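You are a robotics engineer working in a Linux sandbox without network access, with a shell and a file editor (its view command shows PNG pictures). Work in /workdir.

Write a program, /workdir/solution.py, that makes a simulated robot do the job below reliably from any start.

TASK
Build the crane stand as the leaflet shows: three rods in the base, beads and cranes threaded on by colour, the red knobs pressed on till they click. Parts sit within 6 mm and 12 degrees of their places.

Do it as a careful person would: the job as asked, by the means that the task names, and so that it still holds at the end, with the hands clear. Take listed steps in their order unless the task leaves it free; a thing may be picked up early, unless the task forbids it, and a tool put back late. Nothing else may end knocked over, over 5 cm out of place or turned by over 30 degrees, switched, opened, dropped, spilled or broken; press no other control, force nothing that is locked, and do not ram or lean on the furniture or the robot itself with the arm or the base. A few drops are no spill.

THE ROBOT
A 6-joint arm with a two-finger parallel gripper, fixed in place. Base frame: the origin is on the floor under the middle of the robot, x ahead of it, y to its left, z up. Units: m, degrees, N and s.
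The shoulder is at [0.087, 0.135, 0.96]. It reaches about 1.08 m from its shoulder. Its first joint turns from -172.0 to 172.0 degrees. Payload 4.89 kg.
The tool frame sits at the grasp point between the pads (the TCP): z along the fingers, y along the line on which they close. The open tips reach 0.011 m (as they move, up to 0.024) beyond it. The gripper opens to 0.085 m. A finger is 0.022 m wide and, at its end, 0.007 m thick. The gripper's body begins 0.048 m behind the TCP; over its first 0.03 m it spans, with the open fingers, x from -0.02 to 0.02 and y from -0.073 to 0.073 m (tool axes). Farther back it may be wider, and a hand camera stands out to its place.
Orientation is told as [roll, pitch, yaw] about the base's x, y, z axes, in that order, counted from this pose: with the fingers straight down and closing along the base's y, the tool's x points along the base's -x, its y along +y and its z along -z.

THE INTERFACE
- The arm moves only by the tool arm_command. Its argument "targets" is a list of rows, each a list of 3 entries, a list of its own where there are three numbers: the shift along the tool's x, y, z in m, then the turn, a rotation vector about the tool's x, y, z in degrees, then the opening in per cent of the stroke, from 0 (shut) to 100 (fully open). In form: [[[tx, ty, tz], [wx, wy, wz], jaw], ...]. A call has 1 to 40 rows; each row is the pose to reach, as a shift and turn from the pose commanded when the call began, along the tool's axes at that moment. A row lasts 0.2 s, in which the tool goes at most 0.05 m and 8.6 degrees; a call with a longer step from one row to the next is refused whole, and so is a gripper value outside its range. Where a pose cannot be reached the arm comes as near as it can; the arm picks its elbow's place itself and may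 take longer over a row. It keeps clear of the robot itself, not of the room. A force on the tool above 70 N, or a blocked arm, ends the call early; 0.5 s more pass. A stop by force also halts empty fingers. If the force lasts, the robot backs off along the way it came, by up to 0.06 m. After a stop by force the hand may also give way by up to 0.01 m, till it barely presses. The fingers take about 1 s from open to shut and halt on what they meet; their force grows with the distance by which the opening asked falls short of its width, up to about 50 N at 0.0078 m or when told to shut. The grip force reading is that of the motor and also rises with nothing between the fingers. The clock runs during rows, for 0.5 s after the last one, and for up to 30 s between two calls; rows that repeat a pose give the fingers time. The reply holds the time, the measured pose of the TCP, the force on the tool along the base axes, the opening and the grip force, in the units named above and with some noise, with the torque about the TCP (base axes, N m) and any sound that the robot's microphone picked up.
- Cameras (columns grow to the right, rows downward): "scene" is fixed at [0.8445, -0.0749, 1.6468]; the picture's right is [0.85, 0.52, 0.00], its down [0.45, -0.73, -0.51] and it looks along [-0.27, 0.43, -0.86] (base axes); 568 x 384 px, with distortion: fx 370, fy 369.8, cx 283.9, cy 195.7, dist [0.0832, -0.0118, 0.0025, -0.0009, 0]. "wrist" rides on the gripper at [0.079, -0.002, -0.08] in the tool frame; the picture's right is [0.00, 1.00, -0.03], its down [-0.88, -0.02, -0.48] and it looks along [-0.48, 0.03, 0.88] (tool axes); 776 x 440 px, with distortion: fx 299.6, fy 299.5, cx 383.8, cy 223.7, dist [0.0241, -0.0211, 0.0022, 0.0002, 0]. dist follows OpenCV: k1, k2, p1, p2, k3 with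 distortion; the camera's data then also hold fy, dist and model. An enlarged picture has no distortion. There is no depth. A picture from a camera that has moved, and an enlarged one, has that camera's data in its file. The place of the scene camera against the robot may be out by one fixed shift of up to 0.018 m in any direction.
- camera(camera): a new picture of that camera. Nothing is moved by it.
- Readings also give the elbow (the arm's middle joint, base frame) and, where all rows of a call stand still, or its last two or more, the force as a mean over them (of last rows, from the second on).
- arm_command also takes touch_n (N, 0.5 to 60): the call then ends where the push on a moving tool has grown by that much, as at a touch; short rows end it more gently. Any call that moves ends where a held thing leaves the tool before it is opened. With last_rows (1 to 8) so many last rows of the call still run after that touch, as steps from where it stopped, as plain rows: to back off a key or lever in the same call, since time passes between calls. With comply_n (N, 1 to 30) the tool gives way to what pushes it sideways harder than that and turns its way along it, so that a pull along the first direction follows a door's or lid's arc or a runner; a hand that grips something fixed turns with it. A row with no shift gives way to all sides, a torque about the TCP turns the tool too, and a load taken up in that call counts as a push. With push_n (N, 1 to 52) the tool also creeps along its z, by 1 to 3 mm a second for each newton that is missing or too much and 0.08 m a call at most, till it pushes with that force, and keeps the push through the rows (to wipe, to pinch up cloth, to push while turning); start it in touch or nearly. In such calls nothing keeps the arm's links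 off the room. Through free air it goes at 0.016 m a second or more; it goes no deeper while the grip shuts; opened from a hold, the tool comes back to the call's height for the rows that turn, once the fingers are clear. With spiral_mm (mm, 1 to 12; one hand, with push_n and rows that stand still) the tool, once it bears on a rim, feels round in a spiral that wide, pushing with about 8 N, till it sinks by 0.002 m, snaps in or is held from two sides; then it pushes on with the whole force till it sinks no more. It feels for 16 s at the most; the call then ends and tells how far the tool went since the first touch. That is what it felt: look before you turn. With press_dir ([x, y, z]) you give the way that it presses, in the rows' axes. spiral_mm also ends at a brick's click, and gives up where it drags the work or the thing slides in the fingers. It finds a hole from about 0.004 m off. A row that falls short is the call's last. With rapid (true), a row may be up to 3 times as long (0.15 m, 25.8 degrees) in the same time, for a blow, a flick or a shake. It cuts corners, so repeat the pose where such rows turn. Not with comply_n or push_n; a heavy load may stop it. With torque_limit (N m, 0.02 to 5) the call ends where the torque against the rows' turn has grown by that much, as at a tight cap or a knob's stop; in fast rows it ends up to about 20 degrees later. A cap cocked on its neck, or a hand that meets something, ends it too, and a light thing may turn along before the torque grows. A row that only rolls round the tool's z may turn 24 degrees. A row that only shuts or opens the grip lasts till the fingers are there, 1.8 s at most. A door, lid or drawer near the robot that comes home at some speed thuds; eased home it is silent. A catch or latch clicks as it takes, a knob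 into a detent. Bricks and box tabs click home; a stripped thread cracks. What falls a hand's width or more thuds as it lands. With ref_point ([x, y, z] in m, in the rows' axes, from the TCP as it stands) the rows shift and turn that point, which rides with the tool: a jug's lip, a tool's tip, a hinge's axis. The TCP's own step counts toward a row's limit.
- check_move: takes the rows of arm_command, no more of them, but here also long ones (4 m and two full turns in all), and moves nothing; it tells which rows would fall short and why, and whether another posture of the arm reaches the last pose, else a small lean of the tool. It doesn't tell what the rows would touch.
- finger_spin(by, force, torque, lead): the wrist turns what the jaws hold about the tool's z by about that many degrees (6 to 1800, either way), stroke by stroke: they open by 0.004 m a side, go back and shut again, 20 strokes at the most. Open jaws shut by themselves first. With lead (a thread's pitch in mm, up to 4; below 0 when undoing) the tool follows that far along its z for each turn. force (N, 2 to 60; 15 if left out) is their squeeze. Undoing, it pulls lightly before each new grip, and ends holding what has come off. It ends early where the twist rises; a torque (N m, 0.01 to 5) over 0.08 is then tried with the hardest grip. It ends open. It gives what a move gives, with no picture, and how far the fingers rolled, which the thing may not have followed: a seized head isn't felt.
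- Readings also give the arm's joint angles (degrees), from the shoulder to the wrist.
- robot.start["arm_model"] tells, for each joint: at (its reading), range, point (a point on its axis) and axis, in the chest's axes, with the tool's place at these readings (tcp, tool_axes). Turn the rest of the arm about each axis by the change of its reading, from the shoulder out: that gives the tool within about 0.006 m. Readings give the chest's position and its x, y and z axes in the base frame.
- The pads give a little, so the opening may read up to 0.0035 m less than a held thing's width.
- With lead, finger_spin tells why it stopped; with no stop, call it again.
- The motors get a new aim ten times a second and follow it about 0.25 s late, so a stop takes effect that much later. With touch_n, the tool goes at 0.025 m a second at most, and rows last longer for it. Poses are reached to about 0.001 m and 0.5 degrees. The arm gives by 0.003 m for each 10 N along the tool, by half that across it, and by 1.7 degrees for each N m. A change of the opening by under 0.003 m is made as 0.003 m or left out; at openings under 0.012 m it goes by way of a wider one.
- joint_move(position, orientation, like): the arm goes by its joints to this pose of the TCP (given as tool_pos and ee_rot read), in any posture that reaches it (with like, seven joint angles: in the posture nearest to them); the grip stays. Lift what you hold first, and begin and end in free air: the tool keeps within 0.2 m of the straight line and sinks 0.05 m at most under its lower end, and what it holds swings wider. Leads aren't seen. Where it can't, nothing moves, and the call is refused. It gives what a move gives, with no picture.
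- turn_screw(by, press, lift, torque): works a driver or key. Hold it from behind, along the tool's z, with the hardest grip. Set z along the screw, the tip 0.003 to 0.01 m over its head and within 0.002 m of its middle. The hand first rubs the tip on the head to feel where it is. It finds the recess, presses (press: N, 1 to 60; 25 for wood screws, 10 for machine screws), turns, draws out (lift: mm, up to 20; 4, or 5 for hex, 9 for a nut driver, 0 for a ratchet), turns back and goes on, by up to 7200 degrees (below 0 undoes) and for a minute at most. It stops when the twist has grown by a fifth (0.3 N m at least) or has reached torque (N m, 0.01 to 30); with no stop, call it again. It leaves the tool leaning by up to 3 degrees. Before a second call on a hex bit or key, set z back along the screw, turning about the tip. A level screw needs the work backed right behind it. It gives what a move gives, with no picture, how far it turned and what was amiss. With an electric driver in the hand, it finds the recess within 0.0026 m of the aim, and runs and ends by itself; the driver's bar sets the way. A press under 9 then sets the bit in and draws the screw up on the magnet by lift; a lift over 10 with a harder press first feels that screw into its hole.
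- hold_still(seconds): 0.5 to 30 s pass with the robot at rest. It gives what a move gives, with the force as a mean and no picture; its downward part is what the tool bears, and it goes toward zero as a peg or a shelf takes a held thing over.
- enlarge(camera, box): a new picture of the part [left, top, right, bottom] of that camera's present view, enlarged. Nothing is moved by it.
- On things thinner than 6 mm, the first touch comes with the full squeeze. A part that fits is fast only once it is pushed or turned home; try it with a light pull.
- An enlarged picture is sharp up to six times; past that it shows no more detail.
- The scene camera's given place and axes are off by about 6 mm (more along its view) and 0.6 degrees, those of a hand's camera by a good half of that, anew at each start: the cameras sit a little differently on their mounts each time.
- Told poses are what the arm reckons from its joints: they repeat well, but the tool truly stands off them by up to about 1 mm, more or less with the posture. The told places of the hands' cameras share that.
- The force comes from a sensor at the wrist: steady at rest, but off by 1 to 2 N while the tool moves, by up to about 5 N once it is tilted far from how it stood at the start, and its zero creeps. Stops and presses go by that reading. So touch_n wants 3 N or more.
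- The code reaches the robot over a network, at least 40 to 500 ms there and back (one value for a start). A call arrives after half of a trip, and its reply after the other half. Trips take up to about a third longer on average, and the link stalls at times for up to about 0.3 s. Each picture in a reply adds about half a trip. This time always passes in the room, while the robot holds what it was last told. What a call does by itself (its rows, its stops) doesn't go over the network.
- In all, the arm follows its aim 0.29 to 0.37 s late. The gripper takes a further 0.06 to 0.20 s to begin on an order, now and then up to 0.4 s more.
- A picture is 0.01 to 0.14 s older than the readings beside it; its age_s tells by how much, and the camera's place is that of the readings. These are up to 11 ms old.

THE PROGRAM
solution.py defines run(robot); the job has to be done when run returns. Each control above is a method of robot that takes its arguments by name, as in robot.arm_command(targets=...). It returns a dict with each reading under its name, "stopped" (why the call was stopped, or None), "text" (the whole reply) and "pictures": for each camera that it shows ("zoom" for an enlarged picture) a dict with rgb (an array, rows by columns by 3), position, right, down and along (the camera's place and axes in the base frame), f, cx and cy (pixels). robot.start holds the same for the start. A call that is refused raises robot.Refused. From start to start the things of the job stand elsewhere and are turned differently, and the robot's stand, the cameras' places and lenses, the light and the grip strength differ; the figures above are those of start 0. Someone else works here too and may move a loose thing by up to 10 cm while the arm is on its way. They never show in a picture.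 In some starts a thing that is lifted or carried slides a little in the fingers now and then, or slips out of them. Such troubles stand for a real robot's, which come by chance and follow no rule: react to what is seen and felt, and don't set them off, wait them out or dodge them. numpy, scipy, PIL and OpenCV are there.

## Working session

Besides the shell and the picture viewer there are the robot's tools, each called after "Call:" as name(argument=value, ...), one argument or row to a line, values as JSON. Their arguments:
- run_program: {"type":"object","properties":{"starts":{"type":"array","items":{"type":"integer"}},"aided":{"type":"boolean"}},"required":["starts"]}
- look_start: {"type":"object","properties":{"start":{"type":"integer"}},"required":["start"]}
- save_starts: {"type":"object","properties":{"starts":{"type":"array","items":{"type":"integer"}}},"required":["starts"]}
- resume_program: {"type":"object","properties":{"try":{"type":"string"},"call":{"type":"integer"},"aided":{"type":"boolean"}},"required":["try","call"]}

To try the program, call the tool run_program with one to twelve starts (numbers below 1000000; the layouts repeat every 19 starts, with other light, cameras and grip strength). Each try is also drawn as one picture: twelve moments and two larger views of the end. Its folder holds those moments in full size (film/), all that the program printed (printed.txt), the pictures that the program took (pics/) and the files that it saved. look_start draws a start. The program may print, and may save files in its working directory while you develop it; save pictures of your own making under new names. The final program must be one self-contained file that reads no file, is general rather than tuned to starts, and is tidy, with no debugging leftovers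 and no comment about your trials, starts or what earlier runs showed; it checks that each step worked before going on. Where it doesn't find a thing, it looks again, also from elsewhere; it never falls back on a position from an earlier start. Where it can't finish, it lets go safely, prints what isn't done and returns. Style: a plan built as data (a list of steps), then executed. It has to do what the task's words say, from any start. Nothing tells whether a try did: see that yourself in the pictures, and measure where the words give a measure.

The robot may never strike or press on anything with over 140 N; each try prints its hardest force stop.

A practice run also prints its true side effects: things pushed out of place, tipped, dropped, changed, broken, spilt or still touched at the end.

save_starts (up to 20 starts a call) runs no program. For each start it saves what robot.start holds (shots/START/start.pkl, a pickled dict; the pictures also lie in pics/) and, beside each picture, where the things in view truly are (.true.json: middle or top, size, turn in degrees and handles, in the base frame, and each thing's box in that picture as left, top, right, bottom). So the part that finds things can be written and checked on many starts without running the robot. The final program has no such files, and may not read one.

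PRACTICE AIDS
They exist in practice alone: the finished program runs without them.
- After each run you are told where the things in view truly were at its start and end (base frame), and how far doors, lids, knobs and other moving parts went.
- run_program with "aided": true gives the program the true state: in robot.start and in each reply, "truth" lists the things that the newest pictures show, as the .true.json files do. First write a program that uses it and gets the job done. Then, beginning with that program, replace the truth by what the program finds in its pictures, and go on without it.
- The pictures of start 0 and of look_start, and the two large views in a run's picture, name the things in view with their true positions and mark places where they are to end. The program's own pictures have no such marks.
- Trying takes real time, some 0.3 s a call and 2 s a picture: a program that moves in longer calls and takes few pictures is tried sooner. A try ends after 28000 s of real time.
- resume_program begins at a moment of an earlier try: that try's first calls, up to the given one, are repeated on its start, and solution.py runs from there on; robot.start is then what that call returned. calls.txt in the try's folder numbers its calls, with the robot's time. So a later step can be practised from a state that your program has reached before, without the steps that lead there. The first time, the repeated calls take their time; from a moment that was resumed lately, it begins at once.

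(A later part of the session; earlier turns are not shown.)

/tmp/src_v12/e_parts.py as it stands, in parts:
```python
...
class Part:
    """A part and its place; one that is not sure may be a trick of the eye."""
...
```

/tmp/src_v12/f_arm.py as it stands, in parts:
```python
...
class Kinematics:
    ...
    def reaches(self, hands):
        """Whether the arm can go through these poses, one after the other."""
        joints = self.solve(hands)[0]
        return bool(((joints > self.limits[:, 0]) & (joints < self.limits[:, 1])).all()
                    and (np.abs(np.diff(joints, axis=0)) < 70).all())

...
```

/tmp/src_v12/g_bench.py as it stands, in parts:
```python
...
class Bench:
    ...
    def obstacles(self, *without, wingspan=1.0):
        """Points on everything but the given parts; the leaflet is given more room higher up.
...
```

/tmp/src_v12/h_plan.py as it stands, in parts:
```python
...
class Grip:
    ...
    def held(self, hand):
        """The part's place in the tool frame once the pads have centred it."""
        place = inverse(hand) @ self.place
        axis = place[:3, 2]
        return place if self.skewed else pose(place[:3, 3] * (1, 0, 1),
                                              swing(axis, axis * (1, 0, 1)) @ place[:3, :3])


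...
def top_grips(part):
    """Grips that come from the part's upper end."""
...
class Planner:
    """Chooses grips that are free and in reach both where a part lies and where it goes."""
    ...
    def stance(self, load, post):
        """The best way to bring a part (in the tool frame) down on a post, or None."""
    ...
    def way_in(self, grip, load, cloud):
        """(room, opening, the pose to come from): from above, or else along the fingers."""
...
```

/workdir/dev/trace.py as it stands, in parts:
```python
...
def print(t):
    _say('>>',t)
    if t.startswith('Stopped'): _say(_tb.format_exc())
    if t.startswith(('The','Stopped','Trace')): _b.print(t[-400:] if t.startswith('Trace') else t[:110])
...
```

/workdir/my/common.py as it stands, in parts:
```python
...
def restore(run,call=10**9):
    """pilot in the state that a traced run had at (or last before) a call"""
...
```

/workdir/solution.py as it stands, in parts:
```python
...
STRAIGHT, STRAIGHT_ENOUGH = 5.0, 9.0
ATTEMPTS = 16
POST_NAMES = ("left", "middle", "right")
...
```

```bash
cd /workdir && ./build.sh && sed -i 's/^ATTEMPTS = 16/ATTEMPTS = 3/' solution.py && cat src/g_bench.py src/f_arm.py
```

```text
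2656 solution.py
# ---------------------------------------------------------------- what is known of the table

HOVER, LIFT = 14 * MM, 20 * MM


class Bench:
    """Where the things stand, and how far the hand stays from them."""

    def __init__(self, base, scale, leaflet):
        self.base, self.scale, self.leaflet = base, scale, leaflet
        self.base_shape, self.sheet = Shape(base_mesh(), scale), Shape(sheet_mesh())
        self.base_skin, self.sheet_skin = self.base_shape.surface(7 * MM), self.sheet.surface(12 * MM)
        sorts = [Sort(kind, scale) for kind in ("rod", "bead", "knob", "ring", "peg")]
        sorts += [Sort("crane", scale, colour) for colour in CRANE_HUES]
        self.sorts = {sort.name: sort for sort in sorts}
        self.loose, self.stacks, self.clearings = [], [[], [], []], []
        self.extent = np.vstack([np.zeros(3), apply(base, self.base_shape.vertices),
                                 apply(leaflet, self.sheet.vertices)])

    def sorts_of(self, *kinds):
        return [sort for kind in kinds for sort in self.sorts.values() if sort.kind == kind]

    def mm(self, size):
        return size * MM * self.scale

    @property
    def table(self):
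        return self.base[2, 3] - self.mm(BASE_SIZE[2])

    @property
    def built(self):
        return [part for stack in self.stacks for part in stack]

    def on_mat(self, point):
        return np.r_[point[:2], self.table + MAT_THICKNESS * MM]

    def over_base(self, points, margin_mm):
        offsets = np.abs(apply(inverse(self.base), points))
        return (offsets < self.mm(np.array(BASE_SIZE) / 2 + margin_mm))[..., :2].all(-1)

    def may_be_loose(self, part):
        """Whether a sighting lies above the table, outside the base, and is no part of the stand."""
        ground = self.base[2, 3] if self.over_base(part.middle, -3) else self.table
        return (part.middle[2] > ground - 8 * MM
                and not any(built.sort is part.sort and overlap(built, part) for built in self.built))

    def has_strayed(self, part):
        """Whether a part has fallen over, or stands where it would get built in."""
        return not part.upright or norm(apply(self.base, self.base_skin) - part.middle).min() < 0.045

    def cranes_near(self, part, distance):
        return any(built.sort.kind == "crane" and norm(built.middle - part.middle) < distance
                   for built in self.built)

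    def hole(self, post):
        if self.stacks[post]:
            return apply(self.stacks[post][0].place, self.mm(HOLE_DEPTH) * UP)
        return apply(self.base, (post - 1) * self.mm(HOLE_PITCH) * X_AXIS)

    def entry(self, post):
        """Where the next part goes in: the hole, or the tip of the rod in it."""
        if not self.stacks[post]:
            return self.hole(post)
        rod = self.stacks[post][0]
        return apply(rod.place, rod.sort.length * UP)

    def seat(self, sort, post):
        """Where the lower end of the next part belongs."""
        hole, entry = self.hole(post), self.entry(post)
        if sort.kind in ("rod", "knob"):
            return entry - self.mm(HOLE_DEPTH if sort.kind == "rod" else KNOB_SET_DEPTH) * UP
        rise = self.mm(FOOT_LENGTH - HOLE_DEPTH) + sum(p.sort.length for p in self.stacks[post][1:])
        return hole + (entry - hole) * rise / (entry - hole)[2]

    def move_base(self, base):
        if base[:3, 0] @ self.base[:3, 0] < 0:
            base = base @ turn(UP, 180)
        for part in self.built:
            part.place = base @ inverse(self.base) @ part.place
        self.base = base

    def screens(self):
        """The big things, behind which no part is looked for."""
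        printed = self.leaflet @ pose(7 * MM * Y_AXIS)
        return [(self.sheet, printed)] + [(part.sort.shape, part.place) for part in self.built]

    def props(self):
        """The base, set a little low so that it hides nothing that lies on it."""
        return [(self.base_shape, shifted(self.base, -4 * MM * UP))]

    def obstacles(self, *without, wingspan=1.0):
        """Points on everything but the given parts; the leaflet is given more room higher up.
        The cranes may be counted narrower than they are, since they turn aside at a touch."""
        sheet = self.sheet_skin * 1.04 + 8 * MM * ramp(self.sheet_skin[:, 1:2], -0.04, 0.02) * UP
        narrowed = {"crane": (wingspan, wingspan, 1)}
        return np.vstack([apply(self.base, self.base_skin), apply(self.leaflet, sheet)] + [
            apply(part.place, part.sort.skin * narrowed.get(part.sort.kind, 1))
            for part in self.loose + self.built if part not in without])


def box_room(frame, boxes, cloud):
    """The least distance (0.03 at most) of boxes in a frame from points, and each box's bottom."""
    middles, halves = boxes.mean(1), np.diff(boxes, axis=1)[:, 0] / 2
    local = apply(inverse(frame), cloud)
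    point, box = np.nonzero(cdist(local, middles) < norm(halves) + 0.03)
    return (norm(np.maximum(np.abs(local[point] - middles[box]) - halves[box], 0)).min(initial=0.03),
            apply(frame, middles)[:, 2] - halves @ np.abs(frame[2, :3]))


class Pilot:
    """Finds free poses and free ways for the hand."""

    BONE_RADIUS, TIGHTEST = 0.062, 100

    def __init__(self, arm, eye, bench):
        self.arm, self.eye, self.bench, self.kinematics = arm, eye, bench, arm.kinematics
        camera = eye.mount[:3, 3] / MM
        self.body = np.array([[(-20, -45, -78), (20, 45, -48)], [(-57, -45, -160), (45, 45, -78)],
                              [(40, -22, -135), (camera[0], 22, -78)], [camera - 20, camera + 20]])

    def clearance(self, hand, gap, cloud, load=None):
        """The least distance of hand, wrist and load (a part in the tool frame) from the
        points, and of all but the fingertips from the mats; 0.03 at most."""
        mats = self.bench.table + MAT_THICKNESS * MM
        distance, bottoms = box_room(hand, np.concatenate([finger_boxes(gap), self.body]) * MM, cloud)
        bones = self.kinematics.solve(hand)[1][0]
        tall = cloud[cloud[:, 2] > bones[:, 2].min() - 0.1]
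        rooms = [distance, np.delete(bottoms, FINGERTIP_BOXES).min() - mats,
                 cdist(tall, bones).min(initial=1) - self.BONE_RADIUS,
                 bones[:, 2].min() - self.BONE_RADIUS - self.bench.table]
        if load is not None:
            corners = load.sort.shape.vertices
            box = np.array([[corners.min(0), corners.max(0)]])
            distance, bottoms = box_room(hand @ load.place, box, cloud)
            rooms += [distance, bottoms[0] - mats]
        return min(rooms)

    def overreach(self, hand):
        """How far hand and wrist stand out of the part of the room that is known to be free."""
        sides = heading(np.arange(0.0, 360, 15)).T
        points = np.vstack([apply(hand, self.eye.mount[:3, 3] * (0.5, 1, 1)), hand[:3, 3],
                            self.kinematics.solve(hand)[1][0, :3]])
        return max(((points @ sides).max(0) - (self.bench.extent @ sides).max(0)).max() - 0.06, 0)

    def route(self, goal, load):
        """A way from the present pose that is as low and direct as the things allow."""
        start, cloud, best = self.arm.aim, self.bench.obstacles(), (self.TIGHTEST, None)
        ends = [(end[:3, 3], self.clearance(end, self.arm.gap, cloud, load)) for end in (start, goal)]

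        def tightness(hand):
            wanted = min(20 * MM, *(0.8 * room + 0.1 * norm(hand[:3, 3] - end) for end, room in ends))
            return max(wanted / max(self.clearance(hand, self.arm.gap, cloud, load), 0.02 * MM) - 1, 0)

        def corners(hand, height, pull, climb):
            """Up to a height and in toward the robot; straight up for as far as the climb."""
            rise = max(height - hand[2, 3], 0)
            inward = unit((self.kinematics.hub - hand[:3, 3]) * (1, 1, 0))
            return [hand, shifted(hand, min(rise, climb) * UP), shifted(hand, rise * UP + pull * inward)]

        low = min(start[2, 3], goal[2, 3])
        bends = [(0, 0), *itertools.product((0.03, 0.08, 0.16, 0.26), (0, 0.14))]
        ways = [(low + rise, *bend) for rise in np.arange(0, 0.45, 0.03) for bend in bends]
        for way in sorted(ways, key=sum):
            stops = corners(start, *way) + corners(goal, *way)[::-1]
            legs = [(a, b) for a, b in zip(stops, stops[1:]) if not np.allclose(a, b, atol=1e-5)]
            probes = [hand for leg in legs for hand in self.kinematics.glide(*leg, 0.012)] + [goal]
            if not self.kinematics.reaches(probes[1:] + [goal]):
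                continue
            for cost in itertools.accumulate(map(tightness, probes)):
                if cost > 0.9 * best[0]:
                    break
            else:
                best = cost, legs
            if best[0] < 0.1:
                break
        if best[1] is None:
            raise Setback("there is no free way for the hand")
        step = 0.03 if load is None else 0.02
        return [hand for a, b in best[1] for hand in self.kinematics.glide(a, b, step) + [b]] or [goal]

    def go(self, goal, load=None):
        self.arm.fly(self.route(goal, load))

    def is_free(self, hand, gap, cloud, load=None):
        return self.kinematics.reaches(hand) and self.clearance(hand, gap, cloud, load) > 9 * MM

    def low_way(self, post, load):
        """Poses that lift a load just clear of the mat and carry it level toward a post,
        to where it can still rise freely; none if there is no room for that."""
        bench, aim, gap, cloud = self.bench, self.arm.aim, self.arm.gap, self.bench.obstacles()
        height = Part(load.sort, aim @ load.place).lowest - bench.on_mat(aim[:3, 3])[2]
        start, goal, ends = shifted(aim, max(LIFT - height, LIFT / 2) * UP), bench.hole(post), []

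        def is_free(hand, room=8 * MM):
            return self.kinematics.reaches(hand) and self.clearance(hand, gap, cloud, load) > room

        def to_go(hand):
            return norm((hand[:3, 3] - goal)[:2])

        for mark in line_points(goal, bench.leaflet[:3, 3], 0.06):
            level = straight(start, pose(np.r_[mark[:2], start[2, 3]], start[:3, :3]), 0.012)
            ends += list(itertools.takewhile(is_free, [start] + level))[:-1]
        for end in sorted(ends, key=to_go):
            if to_go(end) < to_go(start) - 0.02 and all(is_free(shifted(end, rise * UP), 0.025)
                                                        for rise in np.arange(0.18, 0.03, -0.02)):
                return straight(aim, start, 5 * MM) + self.kinematics.glide(start, end, 0.02)
        return []

    def viewpoints(self, hand, gap, target, load=None):
        """Two free poses above this one, from which the target is seen from two sides."""
        cloud, found = self.bench.obstacles(), []
        across = unit(hand[:3, 1] * (1, 1, 0))
        back = np.cross(across, UP)
        for rise, ahead, side in itertools.product((0.012, 0.045, 0.09), (0.02, -0.025),
                                                   (0.035, -0.035, 0.085, -0.085)):
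            view = shifted(hand, rise * UP + ahead * back + side * across)
            hidden = load is not None and load.sort.shape.hides(
                apply(inverse(load.place), self.eye.mount[:3, 3]),
                apply(inverse(view @ load.place), target + 4 * MM * np.vstack([np.eye(3), -np.eye(3)]))
            ).any()
            if hidden or not self.eye.sees(view, gap, target) or not self.is_free(view, gap, cloud, load):
                continue
            for other in found:
                if abs((view - other)[:3, 3] @ across) > 0.045:
                    return sorted([other, view], key=lambda T: norm((T - self.arm.aim)[:3, 3]))
            found.append(view)
        return None

    def lookouts(self, point, distance, swerve=0, low=False):
        """Views of a point from left to right; the low ones show what lies under the cranes."""
        ways = ((-60, 40), (-20, 34), (20, 34), (60, 40)) if low else ((-40, 62), (0, 82), (40, 62))
        return [self.lookout(point, distance, side + swerve, elevation) for side, elevation in ways]

    def lookout(self, point, distance, side, elevation):
        """A free pose whose camera looks at a point from about this direction, or None."""
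        cloud, homeward = self.bench.obstacles(), bearing(self.kinematics.hub - point)
        for aside, flatter, farther in itertools.product((0, 20, -20), (0, 12, -12, 24, -24), (1, 1.25)):
            around, slope = homeward + side + aside, np.radians(elevation - flatter)
            camera = point + distance * farther * (heading(around) * np.cos(slope) + UP * np.sin(slope))
            axes = hand_axes(around, elevation - flatter - 74)
            hand = pose(camera - axes @ self.eye.mount[:3, 3], axes)
            if self.is_free(hand, WIDE_OPEN, cloud) and not self.overreach(hand):
                return hand
        return None


# ---------------------------------------------------------------- the arm and its camera

WIDE_OPEN = 0.085
ROWS_PER_CALL = 40
IDLE_SQUEEZE_N = 0.7


class Kinematics:
    """The arm's joints for given poses of the hand, with the elbow up."""

    def __init__(self, start):
        model, chest = start["arm_model"], np.array(start["chest position"])
        points, axes = np.array(model["point"]) + chest, np.array(model["axis"])
        across = unit(axes[1])
        wrist = points[5] + axes[5] * ((points[6] - points[5]) @ axes[5])
        self.hub = points[0]
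        self.upper, self.fore, self.link = (
            norm(np.cross(b - a, across))
            for a, b in ((points[1], points[3]), (points[3], points[4]), (points[4], wrist)))
        self.side = (wrist - self.hub) @ across
        self.hand = norm(np.array(model["tcp"]) + chest - wrist)
        self.limits = np.delete(model["range"], 2, 0) + (5, -5)
        self.limits[2] = (18, 150)
        self.limits[3] = (0, 235)
        self.limits[4] = (25, 155)

    def solve(self, hands):
        """The joint angles, and points along the wrist and the forearm."""
        hands = np.reshape(hands, (-1, 4, 4))
        x, z = hands[:, :3, 0], hands[:, :3, 2]
        wrist = hands[:, :3, 3] - self.hand * z
        arm = wrist - self.hub
        q1 = bearing(arm) - np.degrees(np.arcsin(np.clip(self.side / norm(arm[:, :2]), -1, 1)))
        out, across = heading(q1), heading(q1 + 90)
        link = unit(np.cross(z, across))
        knuckle = wrist - self.link * link
        r, h = np.sum((knuckle - self.hub) * out, 1), knuckle[:, 2] - self.hub[2]
        bend = np.arccos(np.clip((r * r + h * h - self.upper ** 2 - self.fore ** 2)
                                 / (2 * self.upper * self.fore), -1, 1))
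        lean = np.arctan2(r, h) - np.arctan2(self.fore * np.sin(bend),
                                             self.upper + self.fore * np.cos(bend))
        q4 = np.degrees(lean + bend + np.arctan2(link[:, 2], np.sum(link * out, 1)))
        q6 = np.degrees(np.arctan2(np.sum(np.cross(x, link) * z, 1), -np.sum(link * x, 1)))
        joints = np.stack([q1, np.degrees(lean), np.degrees(bend), q4, angle_between(across, z), q6], 1)
        elbow = self.hub + self.upper * (np.sin(lean)[:, None] * out + np.cos(lean)[:, None] * UP)
        forearm = np.linspace(knuckle - self.side * across, elbow, 6)
        return joints, np.stack([wrist + 0.06 * z, wrist, knuckle, *forearm[:4]], 1)

    def reaches(self, hands):
        """Whether the arm can go through these poses, one after the other."""
        joints = self.solve(hands)[0]
        return bool(((joints > self.limits[:, 0]) & (joints < self.limits[:, 1])).all()
                    and (np.abs(np.diff(joints, axis=0)) < 70).all())

    def glide(self, a, b, step):
        """Poses from a to b that ease in and out and keep the wrist off its stop."""
        joints = self.solve([a, b])[0]
        spin = np.diff(joints[:, 0] - joints[:, 5])[0]
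        level = [swing(T[:3, 2], -UP) @ T[:3, 1] for T in (a, b)]
        spin += wrap(bearing(level[1]) - bearing(level[0]) - spin)
        rest = turn_vector((turn(UP, spin) @ a)[:3, :3].T @ b[:3, :3])
        way = b[:3, 3] - a[:3, 3]
        count = int(np.ceil(max(norm(way) / step, (abs(spin) + norm(rest)) / 5.6, 1)))
        shares = np.arange(1, count + 1) / count
        return [pose(a[:3, 3] + way * t, (turn(UP, spin * t) @ a @ turn(rest, norm(rest) * t))[:3, :3])
                for t in shares ** 2 * (3 - 2 * shares)]


def straight(a, b, step):
    """Evenly spaced poses from a (left out) to b."""
    rest, way = turn_vector(a[:3, :3].T @ b[:3, :3]), b[:3, 3] - a[:3, 3]
    count = int(np.ceil(max(norm(way) / step, norm(rest) / 4, 1)))
    return [shifted(a @ turn(rest, norm(rest) * t), way * t) for t in np.arange(1, count + 1) / count]


class Arm:
    """Moves the hand along poses in the base frame and keeps the newest readings."""

    def __init__(self, robot):
        self.robot, self.kinematics = robot, Kinematics(robot.start)
        self.at = self.gap = self.squeeze = self.force = None
        self.clicks = 0
        self.note(robot.start)
        self.aim, self.opening = self.at, WIDE_OPEN

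    def note(self, reply):
        axes = Rotation.from_euler("xyz", reply["ee_rot"], degrees=True).as_matrix()
        self.at = pose(reply["tool_pos"], axes @ np.diag([-1.0, 1.0, -1.0]))
        self.gap, self.squeeze = reply["finger_gap"], reply["grip_force"]
        self.force = np.array(reply.get("mean force", reply["force"]), float)
        self.listen(reply)

    def listen(self, reply):
        self.clicks += any(word in str(reply.get("heard")) for word in ("snap", "click"))
        return reply

    def follow(self, poses, **options):
        """Goes through the poses; True if something stopped the hand on the way.
        A grip that only wavers also ends a call, so the fingers tell whether the part is gone."""
        for _ in range(len(poses) + 3):
            chunk = poses[:ROWS_PER_CALL]
            if not chunk:
                return False
            rows = [[step[:3, 3].tolist(), turn_vector(step[:3, :3]).tolist(),
                     float(100 * self.opening / WIDE_OPEN)] for step in inverse(self.aim) @ chunk]
            reply = self.robot.arm_command(targets=rows, **options)
            self.note(reply)
            stopped = reply["stopped"]
            self.aim = self.at if stopped else chunk[-1]
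            if stopped and "left the tool" not in stopped:
                break
            if stopped and not self.holds():
                raise Slipped("it slipped out of the fingers")
            nearest = np.abs(chunk - self.at).sum((1, 2)).argmin()
            poses = poses[nearest if stopped else len(chunk):]
        return True

    def fly(self, poses):
        """Goes through free air, where the readings also tell what pose is commanded."""
        if self.follow(poses):
            raise Setback("the hand was stopped on its way")
        shift = self.at[:3, 3] - self.aim[:3, 3]
        twist = turn_vector(self.aim[:3, :3].T @ self.at[:3, :3])
        trust = 1.0 if norm(shift) > 1.5 * MM or norm(twist) > 0.8 else 0.2
        self.aim = shifted(self.aim @ turn(twist, trust * norm(twist)), trust * shift)

    def back_off(self):
        self.follow(straight(self.aim, self.aim @ pose(-0.05 * UP), 0.01))

    def set_gap(self, gap):
        if abs(gap - self.opening) > 0.1 * MM:
            self.opening = float(np.clip(gap, 0, WIDE_OPEN))
            self.follow([self.aim] * 2)

    def holds(self):
        return self.gap > self.opening + 0.8 * MM and self.squeeze > IDLE_SQUEEZE_N

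    def close_on(self, gap):
        """Whether the fingers meet something a little before this gap."""
        self.set_gap(gap)
        return self.holds() and self.gap < gap + 7 * MM


class Eye:
    """The wrist camera. Its true place on the hand is found from the look of the pads."""

    def __init__(self, robot, arm):
        self.robot, self.arm, self.lens = robot, arm, robot.start["pictures"]["wrist"]
        self.told_mounts = [inverse(arm.at) @ self.told(self.lens)]
        self.mount, self.cast = self.told_mounts[0], np.ones(3)
        self.size = np.array(self.lens["rgb"].shape[1::-1])

    @staticmethod
    def told(shot):
        axes = np.array([shot["right"], shot["down"], shot["along"]]).T
        return pose(shot["position"], Rotation.from_matrix(axes).as_matrix())

    def pixel(self, hand, point):
        """Where a point appears in the whole picture, and its depth."""
        p = apply(inverse(hand @ self.mount), point)
        return self.lens["f"] * p[:2] / max(p[2], 1e-3) + (self.lens["cx"], self.lens["cy"]), p[2]

    def sees(self, hand, gap, point):
        pixel = self.pixel(hand, point)[0]
        around = apply(inverse(hand), point) + 3 * MM * np.vstack([np.eye(3), -np.eye(3)])
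        return (((pixel > 25) & (pixel < self.size - 25)).all()
                and not finger_shape(round(gap, 3)).hides(self.mount[:3, 3], around).any())

    def shoot(self, point, field):
        if point is None:
            return self.arm.listen(self.robot.camera(camera="wrist"))["pictures"]["wrist"]
        pixel, depth = self.pixel(self.arm.at, point)
        half = self.size / 2 * np.clip(field * self.lens["f"] / depth / self.size[1], 1 / 6, 0.9)
        middle = np.clip(pixel, half, self.size - half)
        box = [int(v) for v in (*(middle - half), *(middle + half))]
        return self.arm.listen(self.robot.enlarge(camera="wrist", box=box))["pictures"]["zoom"]

    def take(self, point=None, field=None):
        """The whole view, or one that is `field` metres high round a point."""
        shot = self.shoot(point, field)
        self.told_mounts.append(inverse(self.arm.at) @ self.told(shot))
        mean = np.mean(self.told_mounts, 0)
        hand = self.told(shot) @ inverse(pose(mean[:3, 3], Rotation.from_matrix(mean[:3, :3]).as_matrix()))
        return Picture(shot, hand @ self.mount, hand, self.arm.gap, self.cast)

    def calibrate(self):
        """Whether the pads were seen well enough."""
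        pictures = []
        for gap, field in ((0.02, 0.05), (WIDE_OPEN, 0.085)):
            self.arm.set_gap(gap)
            shot = self.shoot(apply(self.arm.at, (0.011, 0, finger_reach(gap) - 0.019)), field)
            pictures.append(Picture(shot, self.told_mounts[0], pose(), self.arm.gap))
        pads = fit_pads(*pictures)
        if pads.score > GOOD_FIT:
            self.mount = inverse(pads.place) @ self.told_mounts[0]
            self.cast = colour_cast(pictures[-1], pads.place)
        return pads.score > GOOD_FIT
```

Call:
run_program(
  starts=[2069],
)

```text
start 2069: the program ran to its end; ended at 418 s after 194 calls; force stops 0; side effects: none; picture: runs/047_start2069/film.png
truly, at the start (base frame, m): slate crane base middle [0.553, 0.465, 0.748], turned -20.0 degrees; brass rod middle [0.77, 0.326, 0.815], turned -83.0 degrees; white paper bead middle [0.765, 0.117, 0.755], turned -55.0 degrees; small red crane middle [0.35, 0.787, 0.766], turned 40.0 degrees; white paper bead middle [0.735, 0.342, 0.755], turned -130.0 degrees; small green crane middle [0.196, 0.656, 0.766], turned 40.0 degrees; brass rod middle [0.827, 0.327, 0.815], turned 100.0 degrees; white paper bead middle [0.705, 0.206, 0.755], turned -79.0 degrees; small yellow crane middle [0.35, 0.631, 0.766], turned 40.0 degrees; white paper bead middle [0.657, 0.211, 0.755], turned -59.0 degrees; small orange crane middle [0.273, 0.565, 0.766], turned 40.0 degrees; brass rod middle [0.865, 0.279, 0.815], turned -14.0 degrees; white paper bead middle [0.613, 0.142, 0.755], turned -135.0 degrees; small purple crane middle [0.427, 0.696, 0.766], turned 40.0 degrees; white paper bead middle [0.844, 0.189, 0.755], turned -111.0 degrees; small blue crane middle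 [0.273, 0.722, 0.766], turned 40.0 degrees
truly, at the end (base frame, m): slate crane base middle [0.553, 0.465, 0.748], turned -20.0 degrees; brass rod middle [0.443, 0.506, 0.815], turned -56.0 degrees; white paper bead middle [0.553, 0.466, 0.774], turned -46.0 degrees; small red crane middle [0.443, 0.506, 0.812], turned -21.0 degrees; white paper bead middle [0.663, 0.424, 0.774], turned -150.0 degrees; small green crane middle [0.196, 0.656, 0.766], turned 40.0 degrees; brass rod middle [0.553, 0.465, 0.815], turned 114.0 degrees; white paper bead middle [0.705, 0.206, 0.755], turned -79.0 degrees; small yellow crane middle [0.35, 0.631, 0.766], turned 40.0 degrees; white paper bead middle [0.657, 0.211, 0.755], turned -59.0 degrees; small orange crane middle [0.273, 0.565, 0.766], turned 40.0 degrees; brass rod middle [0.663, 0.424, 0.815], turned 1.0 degrees; white paper bead middle [0.443, 0.506, 0.774], turned -103.0 degrees; small purple crane middle [0.427, 0.696, 0.766], turned 40.0 degrees; white paper bead middle [0.844, 0.189, 0.755], turned -111.0 degrees; small blue crane middle [0.273, 0.722, 0.766], turned 40.0 degrees
Stopped: gave up on: put the yellow crane (middle). Not done: put the yellow crane (middle); put the purple cr
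```

```bash
cd /workdir && ./tr.sh 047_start2069 0 40 | head -20; ./tr.sh 047_start2069 150 400 | head -50; cat src/i_scout.py
```

```text
[5 2s] pads score 0.88/0.87 at [-1.66 2.09 1.3 ] lean 0.3 yaw 0.2 [-0.31 0.07 0.15]
[19 4s] base score 0.88/0.78 at [548.31 462.49 765.29] lean 0.0 yaw 159.5 1.0340822518939516
[21 6s] colours ['red', 'yellow', 'purple', 'green', 'orange', 'blue']
[21 28s] register [0.55 0.46 0.75] rod0 bea6 kno3 red1 ora1 yel1 gre1 blu1 pur1
[27 35s] register [0.75 0.22 0.75] rod3 bea6 kno3 red1 ora1 yel1 gre1 blu1 pur1
[27 35s] register [0.75 0.22 0.75] rod3 bea6 kno3 red1 ora1 yel1 gre1 blu1 pur1
[27 35s] STEP put the rod (left)
[32 36s] shape score 0.76/0.70 at [769.79 326.45 887.04] lean 0.6 yaw 0.0 moved [ 0.61 -0.07 -2.83]
[32 36s] measure rod score 0.76/0.70 at [768.27 326.96 742.28] lean 0.6 yaw 0.0 moved [ 0.09 -0.75 -3.02]
[32 36s] take cost 0 tilt 1 skew 0 open 13.7 in [ 0. 0. 44.] q [ 15. 46. 65. 110. 90. -0.]
[35 36s] taken gap 4.10 width 3.72
[40 37s] shape score 0.57/0.46 at [442.2 505.52 760.64] lean 0.0 yaw -0.0 moved [ 2.15 2.47 -4.66]
 File "solution.py", line 2517, in run
 builder.do(to_do[0])
 ~~~~~~~~~~^^^^^^^^^^
 File "solution.py", line 2553, in new
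 g=after(*a,**k); next(g); r=old(*a,**k)
 ~~~^^^^^^^^
 File "solution.py", line 2206, in do
 raise CannotFinish(f"gave up on: {step}")
[153 49s] inplace bead True 0.67/0.67 [-1.05 0.4 0. ] [0. 0. 0.]
[153 49s] STEP put the red crane (left)
[158 54s] measure red crane score 0.71/0.71 at [349.82 787. 742.92] lean 1.0 yaw 40.6 moved [ 2.42 6.86 -2.54]
[158 56s] take cost 37 tilt -1 skew 0 open 21.1 in [ 0. 0. 38.] q [ 61. 59. 54. 114. 90. 20.]
[161 56s] taken gap 11.50 width 11.06
[166 57s] shape score 0.88/0.88 at [443.17 506.89 887.54] lean 0.8 yaw -0.0 moved [ 0.37 0.52 -1. ]
[167 57s] load kept red crane 0.81 [-0.03 -0. -0.02] [ 0.01 -0.02 -7.05]
[169 57s] inplace bead True 0.66/0.66 [-0.97 0.88 0. ] [0. 0. 0.]
[171 57s] lower True (0, 0) drop 8.8 vs seat [ 0.22 -0.04 9.54] F [ 0.3 0. -0.2] q [ 41. 30. 98. 128. 90. 54.]
[175 57s] inplace red crane True 0.71/0.71 [-0.21 0.41 -0. ] [-0.04 -0.6 -0.24]
[175 57s] STEP put the yellow crane (middle)
[180 65s] measure yellow crane score 0.72/0.70 at [349.28 630.56 743.37] lean 1.2 yaw 40.7 moved [ 1.94 5.59 -4.82]
[180 67s] >> rake yellow crane [349.07 630.34 758.88] None
[180 73s] >> shove yellow crane [-249.67 83.24 -2.18] None
[180 73s] >> put the yellow crane (middle): the hand cannot get at it
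[187 78s] measure yellow crane score 0.64/0.57 at [350.16 630.49 741.7 ] lean 0.5 yaw 40.1 moved [ 1.03 0.03 -1.67]
[187 80s] >> rake yellow crane [350.1 630.37 757.21] None
[187 81s] >> shove yellow crane [-248.72 83.63 -3.84] None
[187 81s] >> put the yellow crane (middle): the hand cannot get at it
[193 86s] measure yellow crane score 0.61/0.58 at [349.83 630.93 741.73] lean 0.6 yaw 40.6 moved [-0.43 0.56 0.03]
[193 88s] >> rake yellow crane [349.67 630.93 757.24] None
[193 90s] >> shove yellow crane [-249.32 84. -3.82] None
[193 90s] >> put the yellow crane (middle): the hand cannot get at it
[193 90s] >> Stopped: gave up on: put the yellow crane (middle). Not done: put the yellow crane (middle); put the purple cran
[193 90s] Traceback (most recent call last):
 File "solution.py", line 2517, in run
 builder.do(to_do[0])
 ~~~~~~~~~~^^^^^^^^^^
 File "solution.py", line 2553, in new
 g=after(*a,**k); next(g); r=old(*a,**k)
 ~~~^^^^^^^^
 File "solution.py", line 2206, in do
 raise CannotFinish(f"gave up on: {step}")
<run_path>.CannotFinish: gave up on: put the yellow crane (middle)
[194 90s] END real 459 s 417.6
# ---------------------------------------------------------------- looking round

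KIT = {"rod": 3, "bead": 6, "knob": 3, "crane": 1, "ring": 3, "peg": 12}
CLOSE_FIELD = {"rod": 0.075, "bead": 0.065, "knob": 0.065, "crane": 0.125}


def look_over_table(arm, eye, scene, span, height):
    """Pictures along an arc round the place that the scene camera is aimed at, two more
    that look out over it, and that place."""
    hub, along = arm.kinematics.hub * (1, 1, 0), np.array(scene["along"])
    aimed_at = scene["position"] + along * (height - 0.45 - scene["position"][2]) / along[2]
    ahead = bearing(aimed_at - hub)

    def picture(side, tilt, level):
        axes = hand_axes(ahead + side + 180, tilt)
        camera = hub + 0.5 * heading(ahead + side) + level * UP
        arm.fly(arm.kinematics.glide(arm.aim, pose(camera - axes @ eye.mount[:3, 3], axes), 0.03))
        return eye.take()

    return ([picture(side, 2, height) for side in range(-span, span + 1, 15)],
            [picture(side, -32, height - 0.05) for side in (16, 0)], hub + 0.72 * heading(ahead))


def survey(arm, eye, scene):
    """Finds the base and the leaflet."""
    start_height = arm.aim[2, 3]
    for _ in range(3):
        arm.fly(arm.kinematics.glide(arm.aim, shifted(arm.aim, 0.04 * UP), 0.03))
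        if eye.calibrate():
            break
    else:
        raise CannotFinish("the wrist camera does not show the fingers")
    for span, rise in ((30, 0.18), (45, 0.24), (60, 0.15)):
        overview, outward, centre = look_over_table(arm, eye, scene, span, start_height + rise)
        centre[2] = rough_level(overview, centre) + 11 * MM
        base = find_base(overview, centre, 0.015 * span)
        leaflet = base and find_leaflet(overview + outward, base.place[2, 3] - BASE_SIZE[2] * MM)
        if leaflet is not None:
            facing = turn(UP, 0 if base.place[:3, 0] @ leaflet[:3, 0] > 0 else 180)
            return Bench(base.place @ facing, base.scale, leaflet), overview
    raise CannotFinish("the base and the leaflet were not both found")


class Scout:
    """Keeps the knowledge of the table up to date."""

    def __init__(self, pilot):
        self.pilot, self.bench, self.arm, self.eye = pilot, pilot.bench, pilot.arm, pilot.eye
        self.searched, self.lost = [], []

    def pictures_from(self, views, point, field, load=None):
        pictures = []
        for view in views:
            if view is not None:
                self.pilot.go(view, load)
                pictures.append(self.eye.take(point, field))
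        return pictures

    def read_colours(self):
        bench = self.bench
        for side, elevation in ((0, 50), (20, 40), (-20, 40), (0, 65)):
            middle = apply(bench.leaflet, (-0.085, 0.01, 0))
            view = self.pilot.lookout(middle, 0.48, side, elevation)
            for picture in self.pictures_from([view], middle, 0.25):
                leaflet, colours = read_leaflet(picture, bench.leaflet, bench.table)
                if colours:
                    bench.leaflet = leaflet
                    return colours
        raise CannotFinish("the colours on the leaflet could not be read")

    def known(self, sort):
        return [part for part in self.bench.loose if part.sort is sort]

    def unbuilt(self, sort):
        return KIT[sort.kind] - sum(part.sort is sort for part in self.bench.built)

    def was_lost(self, part):
        """Whether a part has been sought in vain at this very place."""
        return any(other.sort is part.sort and overlap(part, other) for other in self.lost)

    def register(self, pictures, centre, radius, sorts, fallen=False):
        """Notes the parts in the pictures; clear new sightings displace the others."""
        bench = self.bench
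        rises = np.linspace(bench.table, bench.base[2, 3], 4) - centre[2] if fallen else (0,)
        for sort in filter(self.unbuilt, sorts):
            screens = bench.screens() + [(part.sort.shape, part.place) for part in bench.loose
                                         if part.sort.kind == "crane" != sort.kind]
            older = sorted(self.known(sort), key=lambda part: -norm(part.middle - centre))
            expected = [part for part in older if norm(part.middle - centre) < radius
                        and all(picture.shows(part.middle)[0] for picture in pictures)]
            seen = []
            finder = Finder(sort, pictures, centre, radius, screens, bench.props())
            for fit in finder.find(expected, rises, fallen):
                part = Part(sort, fit.place, fit.evidence > CLEAR_EVIDENCE)
                if not bench.may_be_loose(part):
                    continue
                part.sure |= any(other.sure for other in older if overlap(other, part))
                older = [other for other in older if not overlap(other, part)]
                seen += [part] if part.sure or not self.was_lost(part) else []
            for part in expected:
                part.sure = False
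            kept = sorted(seen + older, key=lambda part: not part.sure)[:self.unbuilt(sort)]
            bench.loose = [part for part in bench.loose if part.sort is not sort] + kept
        bench.extent = np.vstack([bench.extent] + [part.middle for part in bench.loose if part.sure])

    def search(self, point):
        """Looks closely at the table round a point, each time from other sides."""
        bench, centre = self.bench, self.bench.on_mat(point)
        visits = sum(norm(centre - other) < 0.05 for other in self.searched)
        self.searched.append(centre)
        self.arm.set_gap(WIDE_OPEN)
        low = visits % 2 and bench.over_base(centre, 60)
        views = self.pilot.lookouts(centre, (0.4, 0.32)[visits % 2], (0, 25, -25)[visits % 3], low)
        pictures = self.pictures_from(views, centre, 0.35)
        if len(pictures) > 1:
            sorts = bench.sorts_of("crane", "rod", "bead", "knob")
            self.register(pictures, centre, 0.22, sorts + bench.sorts_of("ring", "peg"))
            self.register(pictures, centre, 0.22, self.missing(sorts), fallen=True)

    def missing(self, sorts):
        return [sort for sort in sorts
                if sum(part.sure for part in self.known(sort)) < self.unbuilt(sort)]

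    def search_for(self, sorts, point, most):
        """Searches at the point, at unsure sightings and ever farther off until none is missing."""
        bench, hub = self.bench, self.arm.kinematics.hub * (1, 1, 0)
        ahead = bearing(bench.base[:3, 3] - hub)
        places = [hub + radius * heading(ahead + side) for radius, step in ((0.62, 20), (0.86, 16))
                  for side in np.arange(-3, 4) * step]
        places += [bench.hole(post) for post in (0, 0, 2, 2) if len(bench.stacks[0]) > 2]
        places = [point] + sorted(places, key=lambda place: norm((place - point)[:2]))
        first = len(self.searched)
        while self.missing(sorts) and places and len(self.searched) < first + most:
            hints = [part.middle for sort in self.missing(sorts) for part in self.known(sort)
                     if not part.sure and all(norm((part.middle - other)[:2]) > 0.08
                                              for other in [point] + self.searched[first:])]
            self.search(hints[0] if hints and len(self.searched) > first else places.pop(0))

    def take_stock(self, overview):
        bench = self.bench
        self.register(overview, bench.on_mat(bench.base[:3, 3]), 0.65,
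                      bench.sorts_of("crane", "knob", "bead", "ring"))
        for kinds in (("rod", "bead", "knob", "ring"), ("crane",)):
            middles = [part.middle for part in bench.loose if part.sort.kind in kinds]
            self.search_for(bench.sorts_of(*kinds[:3]), np.mean(middles or [bench.base[:3, 3]], 0), 5)
        things = np.vstack([apply(bench.base, bench.base_skin)]
                           + [apply(part.place, part.sort.skin) for part in bench.loose])
        bench.clearings = find_clearings(overview, bench.on_mat(bench.base[:3, 3]), things)

    def find_base_again(self, load=None):
        bench = self.bench
        middle = bench.base[:3, 3]
        views = [self.pilot.lookout(middle, 0.46, side, 66) for side in (-40, 0, 40)]
        pictures = self.pictures_from(views, middle, 0.55, load)
        fit = find_base(pictures, middle, 0.35) if len(pictures) > 1 else None
        if fit:
            bench.move_base(shifted(fit.place, (middle[2] - fit.place[2, 3]) * UP))
        return fit is not None

    def fit_in_place(self, part, pictures, load=None):
        """The fit of a part that is thought to sit on a rod, turned any way."""
        def in_front(picture):
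            return [(other.sort.shape, other.place) for other in self.bench.built
                    if other is not part and other.sort.kind != "rod" and other.middle[2] > part.middle[2]
                    ] + ([(load.sort.shape, picture.hand @ load.place)] if load else [])

        sort, frame = part.sort, pose(part.middle)
        rough, sharp = ([Match(sort.shape, p.coarse(part.middle, detail), sort.hue, in_front(p))
                         for p in pictures] for detail in (1.3, 3.5))
        spins, turn_sd = (range(0, 180, 12), (1, 1, 10)) if sort.kind == "crane" else ([0], 0)
        shift_sd = np.array([2, 2, 2 if len(pictures) > 1 else 0.02]) * MM
        fit = max((refine(rough, part.place @ turn(UP, spin), shift_sd, turn_sd, (7, 4, 2), frame)
                   for spin in spins), key=lambda fit: fit.evidence)
        ways = Part(sort, fit.place).lookalikes() if sort.kind == "crane" else [fit.place]
        fit = max((refine(sharp, way, shift_sd, turn_sd, (4, 3, 2), frame) for way in ways),
                  key=lambda fit: fit.evidence)
        if fit.score < GOOD_FIT or norm((fit.place - part.place)[:3, 3]) > 6 * MM:
            return None
        part.place = pose(part.place[:3, 3]) @ turn(UP, bearing(fit.place[:3, 0]))
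        return fit

    def view_posts(self, posts, sides, elevation, load=None):
        """For each of these posts, pictures from the nearer long side of the stand."""
        bench, shots = self.bench, []
        points = [bench.hole(post) + bench.mm(75) * UP for post in posts]
        middle = np.mean(points, 0)
        front = wrap(2 * (bearing(bench.base[:3, 1]) - bearing(self.arm.kinematics.hub - middle))) / 2
        for side in sides:
            view = self.pilot.lookout(middle, 0.28, np.clip(front, -65, 65) + side, elevation)
            if view is not None:
                self.pilot.go(view, load)
                shots.append([self.eye.take(point, 0.17) for point in points])
        return [[row[k] for row in shots] for k in range(len(posts))]

    def sees_in_place(self, part, pictures, load=None):
        if part.sort.kind != "rod":
            return self.fit_in_place(part, pictures, load) is not None
        tip = part.place @ pose(part.sort.length * UP)
        fit = measure_tip(tip, 30, pictures, np.array([5, 5, 0]) * MM)
        return fit.score > FAIR_FIT

    def finds_on_post(self, part, post, views, load=None):
        """Whether a part is seen in its place: from these poses, else from the front."""
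        close = self.pictures_from(views, focus(part), CLOSE_FIELD[part.sort.kind], load)
        front = (self.view_posts([post], sides, elevation, load)[0]
                 for sides, elevation in (((-20, 20), 45), ((40, -40), 30)))
        return any(self.sees_in_place(part, pictures, load) for pictures in itertools.chain([close], front))

    def sight_cranes(self, elevation):
        """For each crane on the stand, the turn that would make it face as the leaflet shows."""
        bench, turns = self.bench, {}
        for stack, pictures in zip(bench.stacks, self.view_posts(range(3), (-22, 22), elevation)):
            for crane in [part for part in stack[::-1] if part.sort.kind == "crane"]:
                if not self.sees_in_place(crane, pictures):
                    self.find_base_again()
                    raise Setback(f"the {crane.sort.name} is not seen in its place")
                turns[crane] = wrap(bearing(bench.base[:3, 0]) - bearing(crane.place[:3, 0]))
        return turns

    def sight_cranes_near(self, part):
        """A part that fell by the stand may have turned the cranes."""
        if self.bench.cranes_near(part, 0.13):
            with suppress(Setback):
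                self.sight_cranes(40)

    def sight_post(self, post, pictures):
        """Measures where the next part goes in; False if that is not seen where expected."""
        bench, stack = self.bench, self.bench.stacks[post]
        entry = bench.entry(post)
        if not stack:
            fit = measure_shape(Shape(hole_mesh(), bench.scale), None, pose(entry), pictures, 8 * MM)
            if fit.worst > FAIR_FIT:
                bench.base = shifted(bench.base, fit.place[:3, 3] - entry)
            return fit.worst > FAIR_FIT
        rod, reach = stack[0], np.array([6, 6, 1.5]) * MM
        bare = (entry - bench.seat(bench.sorts["bead"], post))[2]
        if bare < 0.02:
            crane = self.fit_in_place(stack[-1], pictures)
            if crane is None:
                return False
            top = apply(crane.place, stack[-1].sort.length * UP)
            entry, reach = top + bare * rod.place[:3, 2], np.full(3, 1.5 * MM)
        fit = measure_tip(pose(entry, rod.place[:3, :3]), min(bare / MM - 2, 30), pictures, reach)
        if fit.worst > FAIR_FIT:
            entry = fit.place[:3, 3]
        elif bare >= 0.02:
            return False
        axis = unit(entry - rod.place[:3, 3])
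        rod.place = pose(entry - rod.sort.length * axis, swing(UP, axis))
        return True

    def sight_load(self, load):
        """Measures how the part sits in the fingers, where it may have slid."""
        picture = self.eye.take(apply(self.arm.at @ load.place, 0.015 * UP),
                                0.075 if load.sort.kind in ("rod", "crane") else 0.055)
        load.place = fit_in_hand(load, picture)
        if load.sort.kind == "knob":
            find_bore(load, picture.in_frame(picture.hand))

    def sight_bore(self, knob, pictures):
        """Learns which end of a knob is bored: from these pictures, else from a look at an end."""
        side = wrap(2 * (bearing(knob.place[:3, 2]) - bearing(self.arm.kinematics.hub - knob.middle))) / 2
        ends = (picture for end in (0, 180) for picture in self.pictures_from(
            [self.pilot.lookout(knob.middle, 0.22, side + end, 42)], knob.middle, 0.125))
        return any(find_bore(knob, picture) for picture in itertools.chain(pictures, ends))

    def note_touch(self, rod, sunk):
        """The foot of a held rod met the base when it was thought to be sunk this far.
        That tells how far it is along the camera's line of sight."""
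        foot = rod.place[:3, 3]
        ray = foot - self.eye.mount[:3, 3]
        rod.place = swung_to(rod, foot + ray * sunk / (self.arm.at[2, :3] @ ray))
```

```bash
cd /workdir/my && export OMP_NUM_THREADS=1 && cat > d69.py <<'E'
from common import *
P=restore('047_start2069'); B=P.bench; pl=Planner(P)
for p in B.loose: print(p.sort.name,p.middle*1000,p.sure,p.upright)
print(B.table)
part=[p for p in B.loose if p.sort.name=='yellow crane'][0]
cloud=B.obstacles(part); n=0
for g in sorted(top_grips(part),key=lambda g:g.cost)[:14]:
    r=P.kinematics.reaches(g.hand); load=Part(part.sort,g.held(g.hand))
    room=pl.way_in(g,load,cloud)
    st=pl.stance(load,1)
    print('%.0f'%g.cost,r,'room %.1f'%(room[0]*1000),st and st.cost)
E
python d69.py
```

```text
orange crane [347.04 625.2  763.12] True True
yellow crane [350.1  630.37 757.21] True True
green crane [194.74 649.62 763.86] True True
blue crane [270.48 715.6  761.38] True True
purple crane [423.24 688.88 763.63] True True
bead [844.46 189.13 749.64] True True
bead [703.87 206.21 750.28] True True
bead [655.67 211.01 750.08] True True
knob [782.97 229.98 746.36] True True
knob [764.71 164.98 746.03] True True
knob [673.59 102.65 746.07] True True
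ring [867.23 261.74 745.34] True True
ring [823.   302.42 745.27] True True
ring [778.82 343.24 745.08] True True
0.7335490300084173
0 True room 0.0 37.61204563388114
0 True room 0.0 35.36090704700208
3 True room 0.0 43.643565932260096
3 True room 0.0 40.527944409196024
3 True room 0.0 38.44500833423625
3 True room 0.0 38.25821224830276
6 True room 0.0 64.3376268349743
6 True room 0.0 40.53485194019328
6 True room 0.0 62.01105342157291
6 True room 0.0 38.208278526791894
8 False room 0.0 38.062045633881134
8 True room 0.0 35.81090704700208
8 True room 0.0 34.910907047002084
8 True room 0.0 37.162045633881135
```

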